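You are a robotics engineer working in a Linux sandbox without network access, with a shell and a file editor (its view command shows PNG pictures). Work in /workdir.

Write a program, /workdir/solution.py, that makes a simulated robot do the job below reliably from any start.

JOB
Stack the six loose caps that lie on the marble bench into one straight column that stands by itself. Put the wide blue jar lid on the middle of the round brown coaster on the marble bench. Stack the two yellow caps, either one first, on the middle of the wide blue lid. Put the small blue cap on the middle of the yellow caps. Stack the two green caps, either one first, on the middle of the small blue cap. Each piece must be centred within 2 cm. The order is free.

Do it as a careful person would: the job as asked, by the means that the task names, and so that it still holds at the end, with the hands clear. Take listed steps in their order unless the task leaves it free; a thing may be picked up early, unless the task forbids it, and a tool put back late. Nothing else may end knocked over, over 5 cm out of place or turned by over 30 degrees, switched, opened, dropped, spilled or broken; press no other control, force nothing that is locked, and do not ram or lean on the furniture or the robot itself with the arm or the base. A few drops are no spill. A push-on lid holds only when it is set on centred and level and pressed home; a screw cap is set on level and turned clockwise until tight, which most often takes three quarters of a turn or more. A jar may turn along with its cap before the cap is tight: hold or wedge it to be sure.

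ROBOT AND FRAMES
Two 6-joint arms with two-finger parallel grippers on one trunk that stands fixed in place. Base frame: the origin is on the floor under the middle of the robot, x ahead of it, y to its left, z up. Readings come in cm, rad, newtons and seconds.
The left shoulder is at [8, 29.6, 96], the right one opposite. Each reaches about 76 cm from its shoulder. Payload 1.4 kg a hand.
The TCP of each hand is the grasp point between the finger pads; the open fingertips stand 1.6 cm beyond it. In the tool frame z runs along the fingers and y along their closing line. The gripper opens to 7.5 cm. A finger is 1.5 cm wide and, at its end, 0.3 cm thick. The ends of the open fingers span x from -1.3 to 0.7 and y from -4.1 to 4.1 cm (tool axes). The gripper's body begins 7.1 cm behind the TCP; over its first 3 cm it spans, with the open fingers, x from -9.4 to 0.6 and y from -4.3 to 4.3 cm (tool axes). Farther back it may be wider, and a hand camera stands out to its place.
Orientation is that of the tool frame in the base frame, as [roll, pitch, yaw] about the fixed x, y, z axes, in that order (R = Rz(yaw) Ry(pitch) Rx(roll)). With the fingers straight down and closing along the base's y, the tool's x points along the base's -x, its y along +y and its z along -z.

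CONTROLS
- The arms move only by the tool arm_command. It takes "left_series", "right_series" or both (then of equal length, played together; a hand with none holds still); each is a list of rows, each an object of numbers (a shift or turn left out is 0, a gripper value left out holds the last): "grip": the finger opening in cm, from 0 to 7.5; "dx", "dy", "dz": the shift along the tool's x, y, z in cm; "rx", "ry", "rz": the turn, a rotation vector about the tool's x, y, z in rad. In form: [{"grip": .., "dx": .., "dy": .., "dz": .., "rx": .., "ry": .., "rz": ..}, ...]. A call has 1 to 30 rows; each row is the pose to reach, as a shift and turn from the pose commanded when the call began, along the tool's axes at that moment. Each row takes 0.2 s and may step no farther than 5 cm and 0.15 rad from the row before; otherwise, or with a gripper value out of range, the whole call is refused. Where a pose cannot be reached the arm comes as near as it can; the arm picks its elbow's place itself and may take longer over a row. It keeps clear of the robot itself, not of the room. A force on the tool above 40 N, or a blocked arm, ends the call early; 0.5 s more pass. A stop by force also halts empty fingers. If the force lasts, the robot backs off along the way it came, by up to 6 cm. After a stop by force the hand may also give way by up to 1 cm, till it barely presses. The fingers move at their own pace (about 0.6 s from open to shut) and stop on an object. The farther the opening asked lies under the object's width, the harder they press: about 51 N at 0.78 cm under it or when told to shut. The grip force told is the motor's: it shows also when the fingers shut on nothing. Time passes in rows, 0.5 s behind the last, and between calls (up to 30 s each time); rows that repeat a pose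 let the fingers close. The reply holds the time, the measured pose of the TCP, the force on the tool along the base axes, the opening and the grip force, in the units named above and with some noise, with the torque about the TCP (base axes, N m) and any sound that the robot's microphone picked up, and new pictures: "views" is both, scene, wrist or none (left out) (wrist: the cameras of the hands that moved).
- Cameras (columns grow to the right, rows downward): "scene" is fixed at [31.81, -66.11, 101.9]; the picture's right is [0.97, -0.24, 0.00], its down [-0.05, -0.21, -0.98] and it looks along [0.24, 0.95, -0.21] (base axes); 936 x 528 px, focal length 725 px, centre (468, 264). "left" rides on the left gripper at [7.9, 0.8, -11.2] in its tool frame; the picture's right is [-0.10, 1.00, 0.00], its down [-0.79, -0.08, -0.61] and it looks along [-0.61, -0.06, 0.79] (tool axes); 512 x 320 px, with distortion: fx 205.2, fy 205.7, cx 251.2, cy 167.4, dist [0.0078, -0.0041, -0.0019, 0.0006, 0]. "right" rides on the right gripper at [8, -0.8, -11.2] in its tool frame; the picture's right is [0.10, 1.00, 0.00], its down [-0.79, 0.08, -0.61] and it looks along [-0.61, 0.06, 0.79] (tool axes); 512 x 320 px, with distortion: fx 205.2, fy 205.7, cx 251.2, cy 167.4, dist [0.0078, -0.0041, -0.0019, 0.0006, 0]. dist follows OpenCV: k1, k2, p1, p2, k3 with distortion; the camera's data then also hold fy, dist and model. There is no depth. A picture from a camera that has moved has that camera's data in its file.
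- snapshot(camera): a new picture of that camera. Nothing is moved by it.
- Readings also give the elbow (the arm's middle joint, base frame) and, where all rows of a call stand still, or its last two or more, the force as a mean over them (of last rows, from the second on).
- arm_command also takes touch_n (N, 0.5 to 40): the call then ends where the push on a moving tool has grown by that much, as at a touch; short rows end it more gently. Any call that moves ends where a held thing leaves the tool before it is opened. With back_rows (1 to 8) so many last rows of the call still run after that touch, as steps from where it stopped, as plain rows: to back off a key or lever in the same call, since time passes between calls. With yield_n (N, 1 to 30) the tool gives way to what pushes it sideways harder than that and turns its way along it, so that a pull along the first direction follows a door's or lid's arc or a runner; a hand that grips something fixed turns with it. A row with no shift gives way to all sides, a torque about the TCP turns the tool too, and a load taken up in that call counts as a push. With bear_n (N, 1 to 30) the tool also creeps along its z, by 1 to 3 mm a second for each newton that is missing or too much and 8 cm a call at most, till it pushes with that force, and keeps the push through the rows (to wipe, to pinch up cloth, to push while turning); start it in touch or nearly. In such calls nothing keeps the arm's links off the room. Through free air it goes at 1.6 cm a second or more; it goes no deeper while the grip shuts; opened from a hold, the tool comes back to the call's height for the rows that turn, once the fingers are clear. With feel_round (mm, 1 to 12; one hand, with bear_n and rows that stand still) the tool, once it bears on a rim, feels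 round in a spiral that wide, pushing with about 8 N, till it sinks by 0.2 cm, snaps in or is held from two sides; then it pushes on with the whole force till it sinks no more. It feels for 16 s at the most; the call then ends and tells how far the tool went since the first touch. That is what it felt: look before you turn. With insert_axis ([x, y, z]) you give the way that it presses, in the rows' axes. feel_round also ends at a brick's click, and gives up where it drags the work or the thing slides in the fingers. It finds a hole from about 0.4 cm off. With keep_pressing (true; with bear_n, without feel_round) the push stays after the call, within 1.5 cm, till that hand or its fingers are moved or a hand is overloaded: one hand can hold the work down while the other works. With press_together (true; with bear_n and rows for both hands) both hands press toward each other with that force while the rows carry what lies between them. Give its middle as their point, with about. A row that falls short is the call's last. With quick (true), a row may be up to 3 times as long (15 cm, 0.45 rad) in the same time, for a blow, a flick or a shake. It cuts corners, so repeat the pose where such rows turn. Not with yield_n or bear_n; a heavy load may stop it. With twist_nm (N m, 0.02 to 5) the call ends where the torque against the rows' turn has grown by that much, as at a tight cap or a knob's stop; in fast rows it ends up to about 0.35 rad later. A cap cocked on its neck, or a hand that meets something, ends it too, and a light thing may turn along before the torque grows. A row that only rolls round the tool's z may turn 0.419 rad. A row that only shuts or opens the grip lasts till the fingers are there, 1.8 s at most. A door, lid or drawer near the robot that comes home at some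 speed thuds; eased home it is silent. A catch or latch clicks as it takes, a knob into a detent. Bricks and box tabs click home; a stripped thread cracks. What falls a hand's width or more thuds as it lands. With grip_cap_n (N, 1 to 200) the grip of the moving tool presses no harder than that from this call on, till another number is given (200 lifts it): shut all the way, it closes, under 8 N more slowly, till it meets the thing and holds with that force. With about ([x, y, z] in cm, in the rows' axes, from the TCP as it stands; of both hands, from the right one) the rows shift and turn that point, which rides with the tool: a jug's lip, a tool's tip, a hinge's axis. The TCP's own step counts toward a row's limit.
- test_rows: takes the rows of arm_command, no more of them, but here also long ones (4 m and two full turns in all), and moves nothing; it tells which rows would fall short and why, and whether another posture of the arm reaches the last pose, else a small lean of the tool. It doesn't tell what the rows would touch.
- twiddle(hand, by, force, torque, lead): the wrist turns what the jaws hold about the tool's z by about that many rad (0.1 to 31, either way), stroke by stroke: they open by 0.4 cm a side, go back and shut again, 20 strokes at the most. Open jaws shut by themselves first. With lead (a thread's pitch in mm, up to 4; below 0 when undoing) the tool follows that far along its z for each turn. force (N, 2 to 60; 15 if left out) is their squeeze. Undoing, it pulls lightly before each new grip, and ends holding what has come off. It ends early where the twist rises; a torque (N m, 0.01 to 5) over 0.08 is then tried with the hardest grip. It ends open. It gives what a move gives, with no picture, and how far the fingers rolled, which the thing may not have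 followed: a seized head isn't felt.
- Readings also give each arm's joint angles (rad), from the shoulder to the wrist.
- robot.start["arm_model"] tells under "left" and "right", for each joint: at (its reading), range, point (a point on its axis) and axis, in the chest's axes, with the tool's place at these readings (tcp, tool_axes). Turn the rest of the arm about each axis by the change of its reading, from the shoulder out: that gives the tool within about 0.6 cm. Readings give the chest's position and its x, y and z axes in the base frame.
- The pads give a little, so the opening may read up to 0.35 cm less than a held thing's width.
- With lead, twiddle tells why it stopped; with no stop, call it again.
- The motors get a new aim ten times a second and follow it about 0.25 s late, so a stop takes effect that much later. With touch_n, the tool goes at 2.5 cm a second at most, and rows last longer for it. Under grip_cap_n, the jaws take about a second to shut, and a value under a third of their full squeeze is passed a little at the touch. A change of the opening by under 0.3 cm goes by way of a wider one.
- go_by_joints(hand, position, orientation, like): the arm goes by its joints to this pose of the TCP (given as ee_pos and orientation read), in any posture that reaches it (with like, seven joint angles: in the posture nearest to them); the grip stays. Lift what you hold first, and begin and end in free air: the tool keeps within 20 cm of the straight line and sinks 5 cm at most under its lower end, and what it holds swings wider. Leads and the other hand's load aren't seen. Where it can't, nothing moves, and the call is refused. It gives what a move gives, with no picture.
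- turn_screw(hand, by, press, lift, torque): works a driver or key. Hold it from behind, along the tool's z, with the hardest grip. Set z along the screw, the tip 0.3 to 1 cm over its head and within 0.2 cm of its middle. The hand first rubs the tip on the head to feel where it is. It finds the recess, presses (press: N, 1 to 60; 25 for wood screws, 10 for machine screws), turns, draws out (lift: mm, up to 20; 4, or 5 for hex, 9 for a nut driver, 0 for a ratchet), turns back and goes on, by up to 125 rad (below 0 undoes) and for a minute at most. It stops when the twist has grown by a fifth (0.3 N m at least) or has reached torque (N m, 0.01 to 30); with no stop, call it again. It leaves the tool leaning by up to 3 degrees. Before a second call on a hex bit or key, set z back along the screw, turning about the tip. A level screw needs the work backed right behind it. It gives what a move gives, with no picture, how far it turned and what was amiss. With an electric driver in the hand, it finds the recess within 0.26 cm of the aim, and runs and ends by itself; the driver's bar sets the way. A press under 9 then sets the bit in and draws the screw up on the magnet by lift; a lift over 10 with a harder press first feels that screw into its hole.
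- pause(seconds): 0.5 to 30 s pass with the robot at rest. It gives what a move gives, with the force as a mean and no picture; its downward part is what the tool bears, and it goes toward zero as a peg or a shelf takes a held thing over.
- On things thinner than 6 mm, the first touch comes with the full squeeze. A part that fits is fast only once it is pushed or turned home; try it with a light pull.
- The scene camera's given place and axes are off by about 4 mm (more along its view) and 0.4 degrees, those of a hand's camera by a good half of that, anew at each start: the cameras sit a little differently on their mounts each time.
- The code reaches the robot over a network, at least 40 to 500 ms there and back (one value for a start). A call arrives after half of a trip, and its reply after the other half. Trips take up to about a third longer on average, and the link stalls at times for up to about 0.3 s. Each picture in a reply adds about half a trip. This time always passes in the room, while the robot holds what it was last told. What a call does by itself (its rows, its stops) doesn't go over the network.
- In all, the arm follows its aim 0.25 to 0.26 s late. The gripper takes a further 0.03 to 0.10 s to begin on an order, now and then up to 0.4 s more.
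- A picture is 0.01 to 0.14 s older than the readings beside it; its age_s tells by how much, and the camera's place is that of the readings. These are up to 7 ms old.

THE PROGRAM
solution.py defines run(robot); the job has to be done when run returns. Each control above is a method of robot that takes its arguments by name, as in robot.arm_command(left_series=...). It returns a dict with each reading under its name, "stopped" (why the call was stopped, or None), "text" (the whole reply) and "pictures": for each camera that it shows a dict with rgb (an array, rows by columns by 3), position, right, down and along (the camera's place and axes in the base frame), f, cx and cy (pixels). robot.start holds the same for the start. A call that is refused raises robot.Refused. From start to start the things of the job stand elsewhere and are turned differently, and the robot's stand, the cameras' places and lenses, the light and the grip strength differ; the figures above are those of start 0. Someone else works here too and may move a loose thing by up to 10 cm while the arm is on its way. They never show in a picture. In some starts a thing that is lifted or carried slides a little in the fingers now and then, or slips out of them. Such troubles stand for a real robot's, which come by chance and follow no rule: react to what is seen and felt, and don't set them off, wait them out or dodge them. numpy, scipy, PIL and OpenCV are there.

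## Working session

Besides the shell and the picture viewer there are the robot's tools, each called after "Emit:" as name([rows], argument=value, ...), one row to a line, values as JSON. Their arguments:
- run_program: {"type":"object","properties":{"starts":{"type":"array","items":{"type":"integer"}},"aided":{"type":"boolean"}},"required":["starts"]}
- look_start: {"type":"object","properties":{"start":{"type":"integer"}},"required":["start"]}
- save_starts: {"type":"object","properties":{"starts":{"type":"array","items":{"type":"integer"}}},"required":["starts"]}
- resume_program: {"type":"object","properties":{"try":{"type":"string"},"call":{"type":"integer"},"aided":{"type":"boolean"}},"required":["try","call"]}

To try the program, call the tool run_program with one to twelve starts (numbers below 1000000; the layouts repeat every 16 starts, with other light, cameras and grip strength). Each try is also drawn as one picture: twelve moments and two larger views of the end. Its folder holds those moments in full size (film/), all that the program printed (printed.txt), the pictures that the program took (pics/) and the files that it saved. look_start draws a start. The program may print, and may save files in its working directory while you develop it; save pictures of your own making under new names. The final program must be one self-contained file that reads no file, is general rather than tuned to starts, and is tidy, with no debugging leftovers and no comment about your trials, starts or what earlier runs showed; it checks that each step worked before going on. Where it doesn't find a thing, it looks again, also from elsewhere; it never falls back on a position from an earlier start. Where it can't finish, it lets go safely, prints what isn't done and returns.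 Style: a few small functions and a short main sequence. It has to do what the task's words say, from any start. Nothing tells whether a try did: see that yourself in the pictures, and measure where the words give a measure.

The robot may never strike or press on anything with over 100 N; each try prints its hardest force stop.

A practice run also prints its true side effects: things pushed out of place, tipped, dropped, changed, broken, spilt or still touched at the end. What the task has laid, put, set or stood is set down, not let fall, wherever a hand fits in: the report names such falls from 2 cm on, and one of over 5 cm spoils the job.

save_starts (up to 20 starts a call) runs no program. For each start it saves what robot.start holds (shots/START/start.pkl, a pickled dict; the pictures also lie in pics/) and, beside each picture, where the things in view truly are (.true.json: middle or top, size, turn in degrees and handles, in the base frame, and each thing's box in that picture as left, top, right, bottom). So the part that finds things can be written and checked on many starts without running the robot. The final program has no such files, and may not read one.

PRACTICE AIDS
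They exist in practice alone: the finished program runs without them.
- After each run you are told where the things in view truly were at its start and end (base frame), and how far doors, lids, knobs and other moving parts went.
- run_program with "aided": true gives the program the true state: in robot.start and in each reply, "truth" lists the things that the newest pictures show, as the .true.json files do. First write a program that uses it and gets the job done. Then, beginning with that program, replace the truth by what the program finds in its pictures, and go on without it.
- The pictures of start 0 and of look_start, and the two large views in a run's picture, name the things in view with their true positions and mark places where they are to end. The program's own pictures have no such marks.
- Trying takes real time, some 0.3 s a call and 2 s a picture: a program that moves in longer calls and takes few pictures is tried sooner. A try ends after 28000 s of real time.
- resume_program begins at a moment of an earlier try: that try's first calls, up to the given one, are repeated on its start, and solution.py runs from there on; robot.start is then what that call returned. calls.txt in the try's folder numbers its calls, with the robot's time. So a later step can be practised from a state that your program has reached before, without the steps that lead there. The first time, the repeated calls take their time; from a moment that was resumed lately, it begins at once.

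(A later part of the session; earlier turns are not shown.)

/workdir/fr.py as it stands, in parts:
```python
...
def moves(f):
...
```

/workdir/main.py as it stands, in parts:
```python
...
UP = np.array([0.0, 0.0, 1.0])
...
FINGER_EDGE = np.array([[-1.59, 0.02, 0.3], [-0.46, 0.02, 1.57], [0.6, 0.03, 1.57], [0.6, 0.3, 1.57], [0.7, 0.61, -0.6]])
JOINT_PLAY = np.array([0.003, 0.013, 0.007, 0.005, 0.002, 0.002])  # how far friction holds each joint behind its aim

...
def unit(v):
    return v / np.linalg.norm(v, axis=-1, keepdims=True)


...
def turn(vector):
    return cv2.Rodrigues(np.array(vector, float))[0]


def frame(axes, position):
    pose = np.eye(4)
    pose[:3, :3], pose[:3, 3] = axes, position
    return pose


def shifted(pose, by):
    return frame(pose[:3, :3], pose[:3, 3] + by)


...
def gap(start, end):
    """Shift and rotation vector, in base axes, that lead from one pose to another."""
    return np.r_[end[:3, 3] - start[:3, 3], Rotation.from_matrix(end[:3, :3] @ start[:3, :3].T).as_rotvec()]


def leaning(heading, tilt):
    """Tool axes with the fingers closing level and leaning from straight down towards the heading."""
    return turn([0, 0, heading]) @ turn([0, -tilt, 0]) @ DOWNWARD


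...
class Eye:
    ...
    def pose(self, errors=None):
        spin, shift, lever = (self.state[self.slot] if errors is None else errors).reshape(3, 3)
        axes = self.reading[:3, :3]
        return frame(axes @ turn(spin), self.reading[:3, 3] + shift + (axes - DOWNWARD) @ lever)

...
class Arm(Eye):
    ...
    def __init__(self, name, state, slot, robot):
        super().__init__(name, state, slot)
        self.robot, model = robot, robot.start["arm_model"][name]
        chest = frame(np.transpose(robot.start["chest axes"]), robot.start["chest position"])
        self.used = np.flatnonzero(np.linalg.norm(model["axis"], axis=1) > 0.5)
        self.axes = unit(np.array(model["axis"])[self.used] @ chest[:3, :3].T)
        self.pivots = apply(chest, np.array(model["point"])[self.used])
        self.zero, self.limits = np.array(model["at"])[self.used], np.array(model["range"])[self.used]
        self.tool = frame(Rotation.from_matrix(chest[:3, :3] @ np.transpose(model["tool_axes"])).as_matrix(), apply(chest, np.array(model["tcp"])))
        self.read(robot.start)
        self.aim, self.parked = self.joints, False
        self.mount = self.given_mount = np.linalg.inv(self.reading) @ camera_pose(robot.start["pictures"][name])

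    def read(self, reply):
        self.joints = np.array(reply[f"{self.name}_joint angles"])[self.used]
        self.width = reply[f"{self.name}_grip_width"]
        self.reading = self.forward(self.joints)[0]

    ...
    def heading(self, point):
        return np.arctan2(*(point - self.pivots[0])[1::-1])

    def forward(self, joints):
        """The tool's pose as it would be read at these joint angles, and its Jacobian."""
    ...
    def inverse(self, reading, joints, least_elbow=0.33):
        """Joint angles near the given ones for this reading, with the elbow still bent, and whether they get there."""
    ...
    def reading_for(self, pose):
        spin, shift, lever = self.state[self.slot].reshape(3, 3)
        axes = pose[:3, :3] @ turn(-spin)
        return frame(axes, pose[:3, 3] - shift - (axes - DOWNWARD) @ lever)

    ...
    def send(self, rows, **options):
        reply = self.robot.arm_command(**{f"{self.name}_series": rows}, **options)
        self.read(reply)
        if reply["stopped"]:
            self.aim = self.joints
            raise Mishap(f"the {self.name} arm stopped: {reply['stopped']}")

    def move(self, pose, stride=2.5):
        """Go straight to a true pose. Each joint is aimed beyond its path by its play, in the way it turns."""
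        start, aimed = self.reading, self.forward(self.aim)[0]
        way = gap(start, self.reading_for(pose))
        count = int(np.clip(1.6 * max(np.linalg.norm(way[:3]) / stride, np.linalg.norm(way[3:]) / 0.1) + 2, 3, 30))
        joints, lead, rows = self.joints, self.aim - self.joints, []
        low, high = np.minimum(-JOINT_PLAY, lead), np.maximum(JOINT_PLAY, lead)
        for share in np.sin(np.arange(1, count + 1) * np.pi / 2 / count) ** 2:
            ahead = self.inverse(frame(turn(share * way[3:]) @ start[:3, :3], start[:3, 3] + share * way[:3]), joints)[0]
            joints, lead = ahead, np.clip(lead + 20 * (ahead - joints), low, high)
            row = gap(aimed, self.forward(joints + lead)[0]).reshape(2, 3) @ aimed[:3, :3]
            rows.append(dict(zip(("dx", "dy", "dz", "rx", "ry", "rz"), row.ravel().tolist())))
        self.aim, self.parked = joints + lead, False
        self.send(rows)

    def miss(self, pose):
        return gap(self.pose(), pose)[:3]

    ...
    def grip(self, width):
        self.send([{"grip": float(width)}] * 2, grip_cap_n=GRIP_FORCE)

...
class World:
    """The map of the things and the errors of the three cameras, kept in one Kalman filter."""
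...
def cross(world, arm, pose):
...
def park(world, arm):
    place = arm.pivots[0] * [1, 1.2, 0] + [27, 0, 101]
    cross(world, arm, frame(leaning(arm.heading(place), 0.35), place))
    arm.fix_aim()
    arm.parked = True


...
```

```bash
cd /workdir && cat > t9.py <<'E'
import pickle,types,sys
from fr import *
f=sys.argv[1]
s,log=pickle.load(open(f,'rb'))
for m in moves(f)[int(sys.argv[2]):int(sys.argv[3])]:
    r=log[m['i']-1][2];a=m['arm'];J=a.forward(m['q'])[1].copy();J[:3]/=100
    tau=-J.T@np.r_[r[a.name+'_ft_force'],r[a.name+'_torque']]
    print('%3d'%m['i'],len(m['path']),'dq',(m['q']-m['q0'])[1:4]*1e3,'lead',(m['a']-m['q'])*1e3,'tau',tau*10,'G' if m['grip'] else '')
E
python3 t9.py runs/006_start8/log.pkl 2 100
```

```text
  5 30 dq [1282.0 -1099.0 -243.0] lead [   1.9   18.3  -20.3   14.9   -5.2   -9.1] tau [   3.6  -25.0  -40.9  -37.3   -1.0    0.0] 
  6 1 dq [  -1.0   -2.0    0.0] lead [   1.9   19.3  -18.3   14.9   -5.2   -9.1] tau [  -0.6  -12.8  -22.1  -20.5    0.3   -0.4] 
  7 1 dq [   0.0    0.0    0.0] lead [   1.9   19.3  -18.3   14.9   -5.2   -9.1] tau [   6.5  -20.1  -26.6  -22.0   -1.7    0.1] 
  8 1 dq [   0.0    0.0    0.0] lead [   1.9   19.3  -18.3   14.9   -5.2   -9.1] tau [   1.3  -10.9  -21.1  -20.5   -0.7   -0.3] 
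  9 1 dq [   0.0    0.0    0.0] lead [   1.9   19.3  -18.3   14.9   -5.2   -9.1] tau [   5.4  -11.6  -19.8  -18.3   -1.4    0.1] 
 10 1 dq [   1.0    0.0    0.0] lead [   1.9   18.3  -18.3   14.9   -5.2   -9.1] tau [  -0.8  -14.5  -21.1  -18.1    0.3   -0.5] 
 11 1 dq [   0.0    0.0    0.0] lead [   1.9   18.3  -18.3   14.9   -5.2   -9.1] tau [   2.7  -16.3  -21.4  -17.5   -0.8   -0.4] 
 12 4 dq [   0.0    0.0    0.0] lead [   1.9   18.3  -18.3   14.9   -5.2   -9.1] tau [   3.4   -4.2  -17.3  -19.7   -1.0   -0.3] 
 13 4 dq [   0.0    0.0    0.0] lead [   1.9   18.3  -18.3   14.9   -5.2   -9.1] tau [  -1.7   -7.9  -17.2  -17.2    0.5   -0.5] 
 14 4 dq [   0.0   -2.0    0.0] lead [   1.9   18.3  -16.3   14.9   -5.2   -9.1] tau [   3.8  -10.2  -19.8  -19.2   -1.1    0.0] 
 17 4 dq [-103.0  241.0 -105.0] lead [   2.0  -13.4    3.3   -6.0   -4.1   -7.0] tau [  -1.7   10.4   23.1   20.0    0.5   -0.7] 
 18 1 dq [   0.0    0.0    0.0] lead [   2.0  -13.4    3.3   -6.0   -4.1   -7.0] tau [   3.2    7.9   19.1   17.2   -1.1   -0.3] 
 19 4 dq [ 110.0 -251.0  114.0] lead [  -0.1   11.4   -6.5    6.0   -4.2   -7.1] tau [   1.6    1.9    4.6    4.9   -0.6   -0.1] 
 20 1 dq [   2.0    0.0    1.0] lead [   1.9    9.4   -6.5    5.0   -4.2   -7.1] tau [   6.0   -5.9  -11.9  -11.8   -1.8    0.3] 
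 21 4 dq [-106.0  242.0 -111.0] lead [   2.0  -19.4   12.3  -10.0   -4.1   -5.0] tau [  -2.4   11.6   24.5   21.0    0.7   -0.4] 
 22 1 dq [   0.0    0.0    0.0] lead [   2.0  -19.4   12.3  -10.0   -4.1   -5.0] tau [   4.8    9.2   20.3   17.7   -1.7   -0.1] 
 23 4 dq [  96.0 -225.0  104.0] lead [  -0.1   19.4  -23.5   12.0   -4.2   -5.1] tau [   4.0  -25.7  -42.7  -38.9   -1.8    0.7] 
 24 1 dq [   0.0   -2.0    0.0] lead [  -0.1   19.4  -21.5   12.0   -4.2   -5.1] tau [  -3.6  -11.1  -20.8  -19.9    0.7   -0.6] 
 25 4 dq [ -98.0  225.0 -101.0] lead [  -0.0  -17.4   14.3  -13.0   -4.1   -5.0] tau [  -1.0    7.7   21.8   20.3    0.1   -0.0] 
 26 1 dq [   0.0    0.0    0.0] lead [  -0.0  -17.4   14.3  -13.0   -4.1   -5.0] tau [   0.2    7.2   19.0   17.3   -0.5   -0.4] 
 27 4 dq [ 106.0 -239.0  107.0] lead [   1.9   11.4   -7.5    6.0   -4.2   -5.1] tau [   2.8  -22.5  -38.3  -35.8   -0.6   -0.2] 
 28 1 dq [   0.0   -1.0    0.0] lead [   1.9   11.4   -6.5    6.0   -4.2   -5.1] tau [  -2.6   -6.4  -16.0  -16.6    0.3   -0.4] 
 29 5 dq [-103.0  240.0 -110.0] lead [   2.0  -20.4   14.3  -10.0   -4.1   -5.0] tau [  -2.0   11.6   22.3   18.6    0.6   -0.5] 
 30 1 dq [  -1.0    0.0    0.0] lead [   2.0  -19.4   14.3  -10.0   -4.1   -5.0] tau [  -1.8    9.3   20.4   17.9    0.4   -0.7] 
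 31 5 dq [ 106.0 -240.0  111.0] lead [   1.9    9.4   -6.5    5.0   -4.2   -5.1] tau [   1.3  -15.5  -24.3  -21.9   -0.8   -0.2] 
 32 1 dq [   0.0   -2.0    0.0] lead [   1.9    9.4   -4.5    5.0   -4.2   -5.1] tau [  -5.1  -18.4  -24.9  -20.9    1.2   -0.5] 
 33 5 dq [-117.0  265.0 -120.0] lead [  -0.0   -8.4   -8.7   -1.0   -4.1   -5.0] tau [  -2.2   11.5   22.1   18.3    0.6   -0.4] 
 34 1 dq [   0.0    0.0    0.0] lead [  -0.0   -8.4   -8.7   -1.0   -4.1   -5.0] tau [   3.0    6.9   19.2   17.4   -1.2    0.5] 
 35 5 dq [ 107.0 -242.0  108.0] lead [  -0.1   19.4  -27.5   17.0   -4.2   -5.1] tau [   0.1  -12.5  -21.5  -19.7   -0.0   -0.1] 
 36 1 dq [   0.0   -2.0    0.0] lead [  -0.1   19.4  -25.5   17.0   -4.2   -5.1] tau [  -2.4   -9.9  -19.3  -18.7    0.4   -0.6] 
 37 5 dq [-100.0  234.0 -105.0] lead [  -0.0  -15.4    1.3   -4.0   -4.1   -5.0] tau [   0.3   15.1   34.2   30.0   -0.0   -0.3] 
 38 1 dq [   0.0    0.0    0.0] lead [  -0.0  -15.4    1.3   -4.0   -4.1   -5.0] tau [   1.7   10.0   21.5   18.7   -1.1    0.0] 
 39 5 dq [ 112.0 -257.0  117.0] lead [  -0.1    7.4   -2.5    5.0   -4.2   -5.1] tau [  -2.6  -18.6  -25.3  -21.2    0.9   -0.6] 
 40 1 dq [   0.0    0.0    0.0] lead [  -0.1    7.4   -2.5    5.0   -4.2   -5.1] tau [   2.7  -12.6  -21.3  -19.8   -1.0    0.0] 
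 41 8 dq [-103.0  243.0 -110.0] lead [   2.0  -24.4   15.3  -11.0   -4.1   -5.0] tau [   1.0    8.6   18.3   15.8   -0.7   -0.1] 
 42 1 dq [   0.0    1.0    0.0] lead [   2.0  -24.4   14.3  -11.0   -4.1   -5.0] tau [   1.5   10.2   22.6   19.8   -0.4    0.1] 
 43 8 dq [ 103.0 -242.0  110.0] lead [  -0.1    7.4   -4.5    5.0   -4.2   -5.1] tau [   2.7  -12.3  -21.5  -20.2   -1.2    0.4] 
 44 1 dq [   0.0   -2.0    0.0] lead [  -0.1    7.4   -2.5    5.0   -4.2   -5.1] tau [  -1.2  -13.8  -21.1  -18.7    0.5   -0.6] 
 45 8 dq [-115.0  258.0 -117.0] lead [  -0.0  -12.4    0.3   -4.0   -4.1   -5.0] tau [  -0.3    9.7   20.9   17.9    0.1   -0.3] 
 46 1 dq [   0.0    0.0    0.0] lead [  -0.0  -12.4    0.3   -4.0   -4.1   -5.0] tau [   1.6   12.1   21.4   17.2   -0.4   -0.5] 
 47 8 dq [ 104.0 -240.0  110.0] lead [  -0.1   18.4  -20.5   12.0   -4.2   -5.1] tau [  -0.1  -14.1  -21.4  -18.8   -0.1   -0.5] 
 48 1 dq [   0.0    0.0    0.0] lead [  -0.1   18.4  -20.5   12.0   -4.2   -5.1] tau [   1.4  -14.0  -21.3  -18.7   -0.6   -0.1] 
 49 8 dq [ -97.0  228.0 -103.0] lead [  -0.0  -19.4   12.3  -11.0   -4.1   -5.0] tau [   0.8    8.7   20.0   17.7   -0.5   -0.3] 
 50 1 dq [   0.0    0.0    0.0] lead [  -0.0  -19.4   12.3  -11.0   -4.1   -5.0] tau [   1.6    6.3   18.4   17.2   -0.7   -0.5] 
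 51 8 dq [  94.0 -225.0  102.0] lead [  -0.1   21.4  -23.5   13.0   -4.2   -5.1] tau [   0.7  -12.5  -22.3  -20.8   -0.2   -0.2] 
 52 1 dq [   0.0    0.0    0.0] lead [  -0.1   21.4  -23.5   13.0   -4.2   -4.1] tau [  -3.2  -12.3  -21.8  -20.4    0.9   -0.5] 
 53 1 dq [   2.0    0.0    0.0] lead [  -0.1   10.9   -6.9    4.8   -4.2   -4.1] tau [   4.3  -11.6  -21.1  -19.9   -1.7    0.3] 
 54 1 dq [   0.0    0.0    0.0] lead [   1.9    2.8    8.9   -2.9   -4.2   -4.1] tau [   1.3    7.7    4.7    1.1   -0.5   -0.2] 
 55 1 dq [   0.0   12.0   -2.0] lead [   1.9   -5.0   12.2   -8.3   -4.2   -4.1] tau [   1.5    9.8   13.1   10.6   -0.7   -0.4] 
 56 1 dq [   0.0   23.0   -9.0] lead [  -0.1  -12.6    4.0   -6.6   -4.2   -5.1] tau [  -0.6    9.6   17.5   16.2    0.1   -0.7] 
 57 1 dq [   0.0    0.0    0.0] lead [  -0.1  -20.0   18.5  -13.6   -4.1   -4.1] tau [  -3.8    6.2   13.4   13.2    1.1   -0.6] 
 58 1 dq [  -6.0   17.0   -8.0] lead [  -0.1  -21.3   15.6  -12.5   -4.1   -5.1] tau [  -3.4   19.3   37.7   35.3    1.0   -0.3] 
 59 1 dq [  -5.0   16.0   -7.0] lead [   1.9  -23.4   13.3  -12.1   -4.1   -4.1] tau [   1.0   -8.2   -3.6    0.2   -0.1   -0.4] 
 60 1 dq [  -3.0    2.0    0.0] lead [  -0.1  -27.3   24.8  -18.6   -4.1   -5.1] tau [  -1.3   12.6   24.2   22.3    0.4   -0.5] 
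 61 1 dq [  -9.0   16.0   -6.0] lead [  -0.1  -25.1   21.9  -19.0   -4.1   -4.1] tau [   1.7    1.3   13.8   15.9   -0.7   -0.4] 
 62 1 dq [  -7.0   12.0   -7.0] lead [   1.9  -24.8   22.8  -18.2   -4.1   -4.1] tau [   1.4    9.1   20.9   19.9   -1.0   -0.4] 
 63 1 dq [  -7.0   19.0   -8.0] lead [  -0.1  -24.3   16.4  -16.3   -4.1   -4.1] tau [   2.1    6.2   18.9   18.8   -0.9   -0.2] 
 64 1 dq [  -7.0    9.0   -4.0] lead [   1.9  -23.7   19.8  -18.2   -4.1   -4.0] tau [  -2.5    6.0   18.6   18.5    0.5   -0.5] 
 65 1 dq [   0.0    3.0   -5.0] lead [   1.9  -22.8   19.0  -16.4   -4.1   -4.0] tau [   3.3    7.5   19.0   18.2   -1.1    0.3] 
 66 1 dq [  -2.0    7.0   -5.0] lead [  -0.1  -19.9   14.3  -14.6   -4.1   -4.0] tau [   1.4   11.1   26.5   24.8   -0.7    0.1] 
 67 1 dq [   2.0    0.0   -2.0] lead [   1.9  -21.0   16.6  -15.8   -4.1   -4.0] tau [   4.7    1.1    0.8    0.3   -1.7   -0.0] 
 68 1 dq [   0.0    2.0   -4.0] lead [  -0.1  -20.1   16.8  -14.9   -4.1   -5.0] tau [   1.4  -10.5  -15.4  -11.9   -0.4   -0.1] 
 69 1 dq [   0.0    0.0    0.0] lead [  -0.1  -19.2   19.1  -18.1   -4.1   -4.0] tau [   0.6    0.4    5.6    6.2   -0.4    0.0] 
 70 1 dq [   0.0    0.0   -1.0] lead [  -0.1  -18.2   21.2  -20.2   -4.1   -4.0] tau [   6.0    6.8    8.6    6.1   -2.2    0.1] 
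 71 1 dq [   0.0    2.0   -7.0] lead [  -0.1  -17.3   21.4  -16.3   -4.1   -5.0] tau [   3.0    3.1   -0.2   -2.4   -1.0    0.4] 
 72 1 dq [   0.0    3.0   -4.0] lead [  -0.1  -16.3   20.5  -15.4   -4.1   -5.0] tau [   0.6    9.7   15.5   12.6   -0.5   -0.2] 
 73 1 dq [   0.0    9.0   -7.0] lead [  -0.1  -15.3   13.6  -11.5   -4.1   -4.0] tau [  -1.7   10.8   18.7   15.7    0.0   -0.1] 
 74 1 dq [   0.0    0.0    0.0] lead [  -0.1  -14.3   15.7  -14.5   -4.1   -4.0] tau [  -2.4    5.5   12.7   11.6    0.7   -0.6] 
 75 1 dq [   0.0   14.0  -10.0] lead [   1.9  -13.2    3.7   -7.6   -4.1   -4.0] tau [   0.4    8.6   16.5   14.2   -0.4   -0.5] 
 76 1 dq [   0.0    0.0    0.0] lead [  -0.1  -12.2    5.7  -10.6   -4.1   -4.0] tau [  -1.1    0.4    4.8    5.2    0.2   -0.6] 
```

```bash
cd /workdir && cat > ex5.py <<'E'

import pickle
np.set_printoptions(precision=1,suppress=True,linewidth=220,formatter={'float':lambda x:'%6.1f'%x})
def run(robot):
    log=[];out=[]
    class L:
        start=robot.start
        def __getattr__(s,n):
            def c(**k):
                r=getattr(robot,n)(**k);log.append((n,k,r));return r
            return c
    R=L();w=World(R);a=w.arms[0]
    for arm in w.arms: park(w,arm)
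    P=np.array([52.5,-3,82.0]);A=leaning(a.heading(P),np.radians(24))
    a.move(frame(A,P))
    def goj(q,tag=''):
        like=np.zeros(7);like[a.used]=q;p=a.forward(q)[0];q0=a.joints;a0=a.aim;t0=log[-1][2]['time_s']
        try: r=R.go_by_joints(hand='left',position=p[:3,3].tolist(),orientation=Rotation.from_matrix(p[:3,:3]).as_euler('xyz').tolist(),like=like.tolist())
        except robot.Refused as e: out.append('REFUSED %s'%e);return
        a.read(r);a.aim=q
        out.append(f"{tag} dt {r['time_s']-t0:.1f} da {(q-a0)[:4]*1e3} dq {(a.joints-q0)[:4]*1e3} lead {(q-a.joints)*1e3} {r['stopped']}")
    def plain(d): goj(a.inverse(shifted(a.forward(a.aim)[0],np.array(d)),a.aim,0)[0])
    h=unit(A[:,2]*[1,1,0])
    for k in range(5): plain(-2*h);plain(2*h)
    for k in range(6): plain(-0.1*h)
    for k in range(6): plain(0.1*h)
    def comp(pose):
        q=a.inverse(pose,a.joints,0)[0];lead=a.aim-a.joints;d=q-a.joints
        goj(q+np.where(abs(d)>0.0015,np.sign(d)*JOINT_PLAY,np.clip(lead,-JOINT_PLAY,JOINT_PLAY)))
        out[-1]+=f' miss {gap(a.reading,pose)[:3]*10}'
    rng=np.random.default_rng(0)
    for k in range(4):
        for z in (82,80,79,78.5): comp(frame(A,np.r_[P[:2]+rng.normal(0,.2,2),z]))
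    for z in (77,76,75.2): comp(frame(A,np.r_[P[:2],z]))
    comp(frame(A,np.r_[P[:2],80]))
    open('trace.txt','w').write('\n'.join(out))
    pickle.dump((robot.start,log),open('log.pkl','wb'))
E
cat main.py ex5.py > solution.py
```

```text
(no output)
```

Emit:
run_program(starts=[8], aided=true)

```text
start 8: the program ran to its end; ended at 54 s after 47 calls; force stops 0; side effects: none; picture: runs/007_start8/film.png
truly, at the start (base frame, cm): lid middle [43.0, 15.0, 73.3], turned -90.0 degrees; coaster middle [52.8, -3.3, 72.3], turned 15.0 degrees; lid middle [55.0, 15.0, 72.6], turned -90.0 degrees; lid middle [40.0, 4.0, 72.6], turned -90.0 degrees; lid middle [55.0, -15.0, 72.6], turned -90.0 degrees; lid middle [40.0, -7.0, 72.5], turned -90.0 degrees; lid middle [45.0, -15.0, 72.5], turned -90.0 degrees; drinking glass middle [78.6, 33.1, 79.0], turned -90.0 degrees; steel flask middle [82.6, 12.5, 86.6], turned -87.0 degrees
truly, at the end (base frame, cm): lid middle [43.0, 15.0, 73.3], turned -90.0 degrees; coaster middle [52.8, -3.3, 72.3], turned 15.0 degrees; lid middle [55.0, 15.0, 72.6], turned -90.0 degrees; lid middle [40.0, 4.0, 72.6], turned -90.0 degrees; lid middle [55.0, -15.0, 72.6], turned -90.0 degrees; lid middle [40.0, -7.0, 72.5], turned -90.0 degrees; lid middle [45.0, -15.0, 72.5], turned -90.0 degrees; steel flask middle [82.6, 12.5, 86.6], turned -87.0 degrees; flask lid middle [82.5, 14.1, 101.2], turned -87.0 degrees; drinking glass middle [78.6, 33.1, 79.0], turned -90.0 degrees
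```

```bash
cd /workdir && cat runs/007_start8/trace.txt
```

```text
 dt 1.0 da [   0.1 -134.8  260.8 -126.0] dq [   0.0 -105.0  249.0 -112.0] lead [   4.0  -20.4   12.3  -13.0   -2.1   -5.0] None
 dt 1.0 da [  -0.1  134.8 -260.8  126.0] dq [   0.0  105.0 -253.0  110.0] lead [   3.9    9.4    4.5    3.0   -2.2   -4.1] None
 dt 1.0 da [   0.1 -134.8  260.8 -126.0] dq [   0.0 -101.0  255.0 -112.0] lead [   4.0  -24.4   10.3  -11.0   -2.1   -4.0] None
 dt 1.0 da [  -0.1  134.8 -260.8  126.0] dq [   2.0   98.0 -246.0  109.0] lead [   1.9   12.4   -4.5    6.0   -2.2   -4.1] None
 dt 1.0 da [   0.1 -134.8  260.8 -126.0] dq [   0.0  -98.0  244.0 -107.0] lead [   2.0  -24.4   12.3  -13.0   -2.1   -4.0] None
 dt 1.0 da [  -0.1  134.8 -260.8  126.0] dq [   0.0   91.0 -235.0  100.0] lead [   1.9   19.4  -13.5   13.0   -2.2   -4.1] None
 dt 1.1 da [   0.1 -134.8  260.8 -126.0] dq [  -2.0  -95.0  235.0 -102.0] lead [   4.0  -20.4   12.3  -11.0   -2.1   -4.0] None
 dt 1.0 da [  -0.1  134.8 -260.8  126.0] dq [   2.0   98.0 -237.0  105.0] lead [   1.9   16.4  -11.5    9.9   -2.2   -4.1] None
 dt 1.0 da [   0.1 -134.8  260.8 -126.0] dq [  -2.0  -96.0  234.0 -101.0] lead [   4.0  -22.4   15.3  -15.1   -2.1   -4.0] None
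 dt 1.1 da [  -0.1  134.8 -260.8  126.0] dq [   2.0   94.0 -236.0   99.0] lead [   1.9   18.4   -9.5   11.9   -2.2   -4.1] None
 dt 0.8 da [   0.0   -8.5   16.6   -8.1] dq [   0.0    4.0   -3.0    6.0] lead [   1.9    5.9   10.2   -2.2   -2.2   -4.1] None
 dt 0.9 da [   0.0   -8.2   16.1   -7.9] dq [  -2.0    0.0    1.0    0.0] lead [   3.9   -2.3   25.2  -10.1   -2.2   -4.1] None
 dt 0.8 da [   0.0   -8.0   15.5   -7.6] dq [   2.0    2.0   30.0   -9.0] lead [   1.9  -12.3   10.7   -8.6   -2.2   -4.1] None
 dt 0.9 da [   0.0   -7.7   15.1   -7.3] dq [   0.0   -2.0   16.0   -7.0] lead [   1.9  -18.0    9.8   -9.0   -2.2   -4.1] None
 dt 0.8 da [   0.0   -7.5   14.7   -7.1] dq [   0.0   -9.0   21.0   -9.0] lead [   1.9  -16.5    3.5   -7.1   -2.1   -4.1] None
 dt 0.9 da [   0.0   -7.3   14.3   -6.9] dq [   0.0   -3.0    5.0   -1.0] lead [   1.9  -20.8   12.7  -13.1   -2.1   -4.1] None
 dt 0.8 da [  -0.0    7.2  -13.9    6.7] dq [   0.0    0.0    0.0    0.0] lead [   1.9  -13.7   -1.2   -6.3   -2.1   -4.1] None
 dt 0.9 da [  -0.0    7.3  -14.3    6.9] dq [   0.0    0.0   -5.0    0.0] lead [   1.9   -6.4  -10.4    0.6   -2.2   -4.1] None
 dt 0.8 da [  -0.0    7.5  -14.6    7.1] dq [   2.0   -2.0  -25.0    6.0] lead [  -0.1    3.1   -0.1    1.7   -2.2   -4.1] None
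 dt 0.9 da [  -0.0    7.7  -15.0    7.3] dq [  -2.0    2.0  -14.0    7.0] lead [   1.9    8.9   -1.1    2.1   -2.2   -4.1] None
 dt 0.9 da [  -0.0    7.9  -15.5    7.6] dq [   0.0    0.0    0.0    0.0] lead [   1.9   16.8  -16.6    9.6   -2.2   -4.1] None
 dt 0.8 da [  -0.0    8.2  -16.0    7.8] dq [   0.0   12.0  -22.0    9.0] lead [   1.9   12.9  -10.6    8.4   -2.2   -4.1] None
 dt 0.9 da [  -1.0    4.5   -8.9    4.4] dq [   0.0    9.0  -20.0   11.0] lead [   0.9    8.4    0.5    1.9   -2.1   -4.0] None miss [  -0.0    0.8    0.4]
 dt 0.9 da [  -6.7   16.6   61.0  -73.6] dq [  -4.0   10.0   56.0  -63.0] lead [  -1.8   15.0    5.6   -8.7   -4.8   -3.6] None miss [   0.2   -1.4   -0.4]
 dt 0.8 da [   7.7  -32.7   53.2  -46.5] dq [   6.0    2.0   47.0  -44.0] lead [  -0.1  -19.7   11.8  -11.2   -2.1   -2.1] None miss [   2.1    0.6    2.6]
 dt 0.9 da [ -11.7   48.1  -37.6    1.5] dq [  -7.0    3.0   -3.0  -17.0] lead [  -4.7   25.4  -22.8    7.3   -0.4   -4.2] None miss [   0.2    1.5   -2.7]
 dt 0.9 da [  16.9  -58.4  -75.7  118.1] dq [   7.0   -8.0 -107.0  134.0] lead [   5.2  -25.0    8.4   -8.6    4.0    3.7] None miss [   0.3   -1.5    2.6]
 dt 0.9 da [ -10.1    2.0   89.6  -87.6] dq [  -4.0   -7.0  100.0  -96.0] lead [  -0.9  -16.0   -2.0   -0.2    2.3   -3.0] None miss [   0.8   -1.9    4.1]
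 dt 0.9 da [  10.4   -7.0   53.9  -46.8] dq [   5.0  -11.0   59.0  -50.0] lead [   4.5  -12.0   -7.1    3.0    2.1    4.1] None miss [   1.0   -1.9    3.3]
 dt 0.9 da [  -0.8   47.7  -36.6   10.9] dq [   2.0   23.0  -47.0   12.0] lead [   1.7   12.6    3.3    1.9    1.8    3.3] None miss [  -1.3    1.7   -2.8]
 dt 0.9 da [  -8.8  -49.7  -93.2  116.8] dq [  -5.0  -25.0  -66.0  104.0] lead [  -2.0  -12.0  -23.9   14.8    0.5   -1.2] None miss [   1.1   -1.6    4.1]
 dt 0.9 da [  -6.1   39.0   68.0  -77.1] dq [  -4.0   14.0   40.0  -59.0] lead [  -4.1   13.0    4.1   -3.3    0.2   -3.8] None miss [   0.9    0.7    0.8]
 dt 0.9 da [   0.2    0.8   38.4  -39.2] dq [  -1.0    6.0   28.0  -28.0] lead [  -3.0    7.8   14.5  -14.5    4.3   -3.6] None miss [   1.1   -0.3    1.1]
 dt 0.8 da [  10.2    7.7    5.0  -12.6] dq [   5.0    1.0   16.0  -24.0] lead [   2.2   14.5    3.5   -3.2    4.0    2.2] None miss [   0.7    0.5    0.1]
 dt 1.0 da [  -8.6  -31.3 -143.2  144.5] dq [  -2.0  -12.0 -152.0  150.0] lead [  -4.3   -4.8   12.3   -8.7    2.9   -1.1] None miss [  -1.6    2.2   -9.7]
 dt 0.9 da [  12.6   25.7   94.0  -89.8] dq [   5.0   11.0  115.0 -101.0] lead [   3.2    9.9   -8.6    2.5    1.6    2.9] None miss [   2.2   -1.9    6.0]
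 dt 0.8 da [ -10.0    0.3   33.3  -36.7] dq [  -5.0    3.0   12.0  -23.0] lead [  -1.8    7.2   12.7  -11.2   -2.0   -3.8] None miss [  -0.1   -0.7    0.1]
 dt 0.9 da [   8.5    0.1   14.6  -17.4] dq [   5.0    0.0   12.0  -14.0] lead [   1.7    7.3   15.3  -14.6   -1.0   -1.6] None miss [   0.5    0.8   -2.0]
 dt 0.9 da [  -8.8   34.4    3.7  -32.3] dq [  -5.0   25.0   18.0  -44.0] lead [  -2.1   16.7    1.0   -2.9   -1.2   -4.1] None miss [   0.2   -0.7   -0.3]
 dt 0.8 da [   0.9   14.5   11.5  -26.1] dq [   0.0   15.0   12.0  -29.0] lead [  -1.2   16.2    0.5    0.0   -1.3   -4.1] None miss [  -0.2   -0.4   -0.1]
 dt 0.9 da [   0.9   12.7    0.7  -19.8] dq [   2.0   25.0   -5.0   -4.0] lead [  -2.4    3.9    6.3  -15.8   -1.5   -4.1] None miss [   2.7   -1.0    3.9]
 dt 0.9 da [  -1.1  -86.9  -80.0  143.3] dq [  -2.0  -53.0  -87.0  140.0] lead [  -1.5  -30.0   13.3  -12.5   -1.7   -4.1] None miss [   1.0   -1.2    4.1]
```

```bash
cd /workdir && python3 - <<'E'
s=open('main.py').read()
a=s.index('    def move(self, pose, stride=2.5):');b=s.index('    def miss(self, pose):')
s=s[:a]+'''    def move(self, pose, stride=2.0):
        """Go straight to a true pose. Each joint is aimed beyond its path by its play, in the way it turns."""
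        start, aimed = self.reading, self.forward(self.aim)[0]
        way = gap(start, self.reading_for(pose))
        count = int(min(max(np.linalg.norm(way[:3]) / stride, np.linalg.norm(way[3:]) / 0.07) + 1, 30))
        joints, lead, rows = self.joints, self.aim - self.joints, []
        for share in np.arange(1, count + 1) / count:
            ahead = self.inverse(frame(turn(share * way[3:]) @ start[:3, :3], start[:3, 3] + share * way[:3]), joints)[0]
            step = ahead - joints
            joints, lead = ahead, np.clip(lead + 10 * step, *self.play)
            row = gap(aimed, self.forward(joints + lead)[0]).reshape(2, 3) @ aimed[:3, :3]
            rows.append(dict(zip(("dx", "dy", "dz", "rx", "ry", "rz"), row.ravel().tolist())))
        self.aim, self.parked = joints + lead, False
        self.send(rows)
        if stride < 1:
            turning = np.array([step < -JOINT_PLAY / 2, step > JOINT_PLAY / 2])
            self.play += 0.3 * turning * np.clip(self.aim - self.joints - self.play, -0.01, 0.01)

'''+s[b:]
s=s.replace("        self.aim, self.parked = self.joints, False\n","        self.aim, self.play, self.parked = self.joints, np.array([-JOINT_PLAY, JOINT_PLAY]), False\n")
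s=s.replace("JOINT_PLAY = np.array([0.003, 0.013, 0.007, 0.005, 0.002, 0.002])","JOINT_PLAY = np.array([0.003, 0.014, 0.008, 0.006, 0.003, 0.003])")
open('main.py','w').write(s)
E
cat > ex6.py <<'E'

import pickle
np.set_printoptions(precision=1,suppress=True,linewidth=220,formatter={'float':lambda x:'%6.1f'%x})
def run(robot):
    log=[];out=[]
    class L:
        start=robot.start
        def __getattr__(s,n):
            def c(**k):
                r=getattr(robot,n)(**k);log.append((n,k,r));return r
            return c
    R=L();w=World(R);a=w.arms[0]
    for arm in w.arms: park(w,arm)
    rng=np.random.default_rng(0)
    for P,tilt in (([52.5,-3,80.0],24),([40,4,78.],22),([66,5,79.],52),([56,0,79.],40)):
        P=np.array(P);A=leaning(a.heading(P),np.radians(tilt));h=unit(A[:,2]*[1,1,0])
        for slope in (0.0,0.7):
          M=[]
          for k in range(4):
            back=UP-slope*h;Q=P.copy()
            a.move(frame(A,Q+4.5*back));m=[]
            for z in (2.2,0.8,0):
                Q[:2]+=rng.normal(0,.12,2);T=frame(A,Q+z*back);a.move(T,stride=0.9);e=a.miss(T)*10;m+=[e@h,e@np.cross(UP,h),e[2]]
            r0=a.reading;a.grip(5.5+k%2);e=gap(r0,a.reading)[:3]*10;m+=[e@h,e@np.cross(UP,h),e[2]]
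            M.append(m)
          out.append(f'tilt {tilt} slope {slope} q3 {a.joints[2]:.2f} play {a.play[0]*1e3} {a.play[1]*1e3}\n{np.array(M)}')
    open('trace.txt','w').write('\n'.join(out))
    pickle.dump((robot.start,log),open('log.pkl','wb'))
E
cat main.py ex6.py > solution.py
```

```text
(no output)
```

Emit:
run_program(starts=[8], aided=true)

```text
start 8: the program ran to its end; ended at 211 s after 164 calls; force stops 0; side effects: none; picture: runs/008_start8/film.png
truly, at the start (base frame, cm): lid middle [43.0, 15.0, 73.3], turned -90.0 degrees; coaster middle [52.8, -3.3, 72.3], turned 15.0 degrees; lid middle [55.0, 15.0, 72.6], turned -90.0 degrees; lid middle [40.0, 4.0, 72.6], turned -90.0 degrees; lid middle [55.0, -15.0, 72.6], turned -90.0 degrees; lid middle [40.0, -7.0, 72.5], turned -90.0 degrees; lid middle [45.0, -15.0, 72.5], turned -90.0 degrees; drinking glass middle [78.6, 33.1, 79.0], turned -90.0 degrees; steel flask middle [82.6, 12.5, 86.6], turned -87.0 degrees
truly, at the end (base frame, cm): lid middle [43.0, 15.0, 73.3], turned -90.0 degrees; coaster middle [61.8, -1.8, 72.3], turned 14.0 degrees; lid middle [55.0, 15.0, 72.6], turned -90.0 degrees; lid middle [40.0, 4.0, 72.6], turned -90.0 degrees; lid middle [55.0, -15.0, 72.6], turned -90.0 degrees; lid middle [40.0, -7.0, 72.5], turned -90.0 degrees; lid middle [45.0, -15.0, 72.5], turned -90.0 degrees; steel flask middle [82.6, 12.5, 86.6], turned -87.0 degrees; flask lid middle [82.5, 14.1, 101.2], turned -87.0 degrees; drinking glass middle [78.6, 33.1, 79.0], turned -90.0 degrees; white tray middle [79.7, 33.8, 72.9], turned -90.0 degrees
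```

```bash
cd /workdir && cat runs/008_start8/trace.txt
```

```text
tilt 24 slope 0.0 q3 0.79 play [  -5.4  -14.0   -8.0   -1.4   -3.6   -7.8] [   2.5   17.6   -0.0    6.0    3.0    3.0]
[[   0.9   -0.5    0.0    0.9    0.1    0.7    0.6    0.1    1.6    1.6   -1.4    4.0]
 [   3.1    0.4    2.9    1.3    0.6    1.3    2.3   -1.1    1.7    0.7   -0.5    0.2]
 [   0.4   -0.4    1.4    1.6    0.7    3.0    0.6   -0.8   -1.7   -1.1    0.1   -3.5]
 [   0.6    2.0    2.4   -1.3    2.1   -0.4    0.1    0.1   -0.4    0.5   -0.2    0.1]]
tilt 24 slope 0.7 q3 0.74 play [  -5.3  -14.0  -14.9    0.7   -3.6   -7.9] [   2.1   14.6   -0.0   12.0    3.1    4.9]
[[   1.6   -1.6    3.4    0.5   -0.2    1.4    0.4   -0.3    1.8   -0.7   -1.0   -0.7]
 [   4.3    0.4    3.9    2.4   -2.0    3.4    0.7    0.5    3.3    0.3    1.4    1.1]
 [   0.3    1.3    1.9    0.4   -0.2    1.6   -3.9    0.1    1.9   -0.5    0.0   -0.6]
 [   0.8    0.3    0.6    1.5   -0.4   -0.2    0.5    0.1    0.0    0.5   -2.4    0.6]]
tilt 22 slope 0.0 q3 1.81 play [  -4.4  -14.0  -14.9   -6.4   -3.6   -6.4] [   2.1   11.1    3.0   12.0    2.7    3.6]
[[  -0.5    0.3    2.2   -0.9    0.4    0.3    2.4   -0.6    2.2   -0.0   -0.1   -0.0]
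 [   0.5   -0.3   -1.1    0.3   -1.5   -0.4    0.1   -1.1    1.1   -1.1   -0.3   -2.2]
 [   0.1    0.7    1.2    1.2   -0.1    1.1   -0.4    1.5   -0.6   -0.1   -0.2   -0.8]
 [   0.3    0.3   -1.4    0.8    1.2   -1.4   -0.6   -0.6   -0.1   -1.2   -0.0   -0.7]]
tilt 22 slope 0.7 q3 1.83 play [  -5.5  -14.0   -8.3   -6.7   -3.8   -9.7] [   1.8    9.4    3.0   12.0    2.7    3.8]
[[  -2.2    1.1   -0.8   -1.8   -0.7   -0.3   -0.8   -0.0    1.2    0.4    0.6    0.8]
 [   0.2   -1.1   -0.7    1.0    0.9   -1.1   -0.2   -0.5    0.6    0.2    0.6    0.4]
 [  -2.4    0.3   -0.6   -0.9    0.7   -1.1    0.7    1.7   -0.1    3.4    0.7    0.6]
 [  -1.4   -0.7   -0.6   -2.1    1.1   -1.9    0.6   -0.3    1.0    0.2   -0.4    0.4]]
tilt 52 slope 0.0 q3 1.09 play [  -4.5  -14.0  -10.3   -6.0   -4.0   -7.7] [   1.4   11.5    9.9   12.0    3.5    4.8]
[[  -0.8   -0.1   -4.4   -1.6   -1.0   -2.9    0.3   -2.4    0.1   -0.5    0.1   -1.0]
 [   1.0   -1.8    1.1    1.4    0.6    0.9    0.2   -1.4   -0.7    0.0    0.6   -0.0]
 [  -1.3   -1.3    1.4   -1.0    1.3    0.0   -0.9   -1.3    1.0    0.0   -0.3    0.0]
 [  -0.0   -0.4    2.6   -0.6   -0.9   -3.7   -3.0   -0.8   -7.0   -0.3   -0.0   -1.3]]
tilt 52 slope 0.7 q3 1.14 play [  -5.1  -14.0  -12.0   -6.0   -7.0   -7.9] [   1.6   12.9    9.9   11.3    3.5    4.2]
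[[   1.4   -1.6    1.8    0.4   -0.8   -0.3    0.1   -1.8   -1.6    0.6   -1.3    0.8]
 [   0.6    0.3    0.7    0.8    1.6   -0.3   -0.3   -0.7   -0.8    0.3    1.0    0.4]
 [   1.4    0.3    0.5   -0.3    0.1   -1.2   -0.5   -0.2    0.5    0.0   -1.2    0.0]
 [  -3.2   -0.4   -2.7    0.5   -0.1    1.7    0.3    1.4    0.9    0.6   -0.6    0.8]]
tilt 40 slope 0.0 q3 1.30 play [  -5.1  -14.0  -12.7   -4.2   -6.5   -6.0] [   1.3   14.1    6.8   11.3    2.6    3.4]
[[   0.9    0.2   -0.6    1.6    0.1    2.7    1.6   -1.4    1.3   -0.6   -0.1   -0.8]
 [  -0.1   -1.3    0.0   -0.5    0.7   -1.1    0.7   -0.0    1.6    0.5   -0.0   -0.2]
 [   1.2    2.2    0.2    0.8   -0.6   -0.6    1.1    1.4    0.1    2.1    0.1    1.5]
 [   1.3   -0.5    2.3    0.2   -1.2    0.9    0.6    0.4    2.2   -0.3    1.2   -0.3]]
tilt 40 slope 0.7 q3 1.32 play [  -4.7  -14.0  -16.8   -1.3   -6.5   -7.1] [   0.5   15.4    6.8   10.3    3.5    4.5]
[[   0.1    1.1   -0.7    0.7    0.5    0.3   -1.1    0.3    0.0    0.0   -0.1    0.0]
 [   2.0    1.8    1.3    1.7   -0.3    1.3    0.5    0.9    1.3    3.2    0.2    2.6]
 [   0.3   -0.8   -0.8   -0.8    0.7    0.4   -1.2   -1.8   -1.0    2.4    0.2    1.0]
 [   1.3   -0.1    3.6    0.8   -0.1   -0.3   -1.0    0.7   -3.3    0.2    1.3    0.6]]
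```

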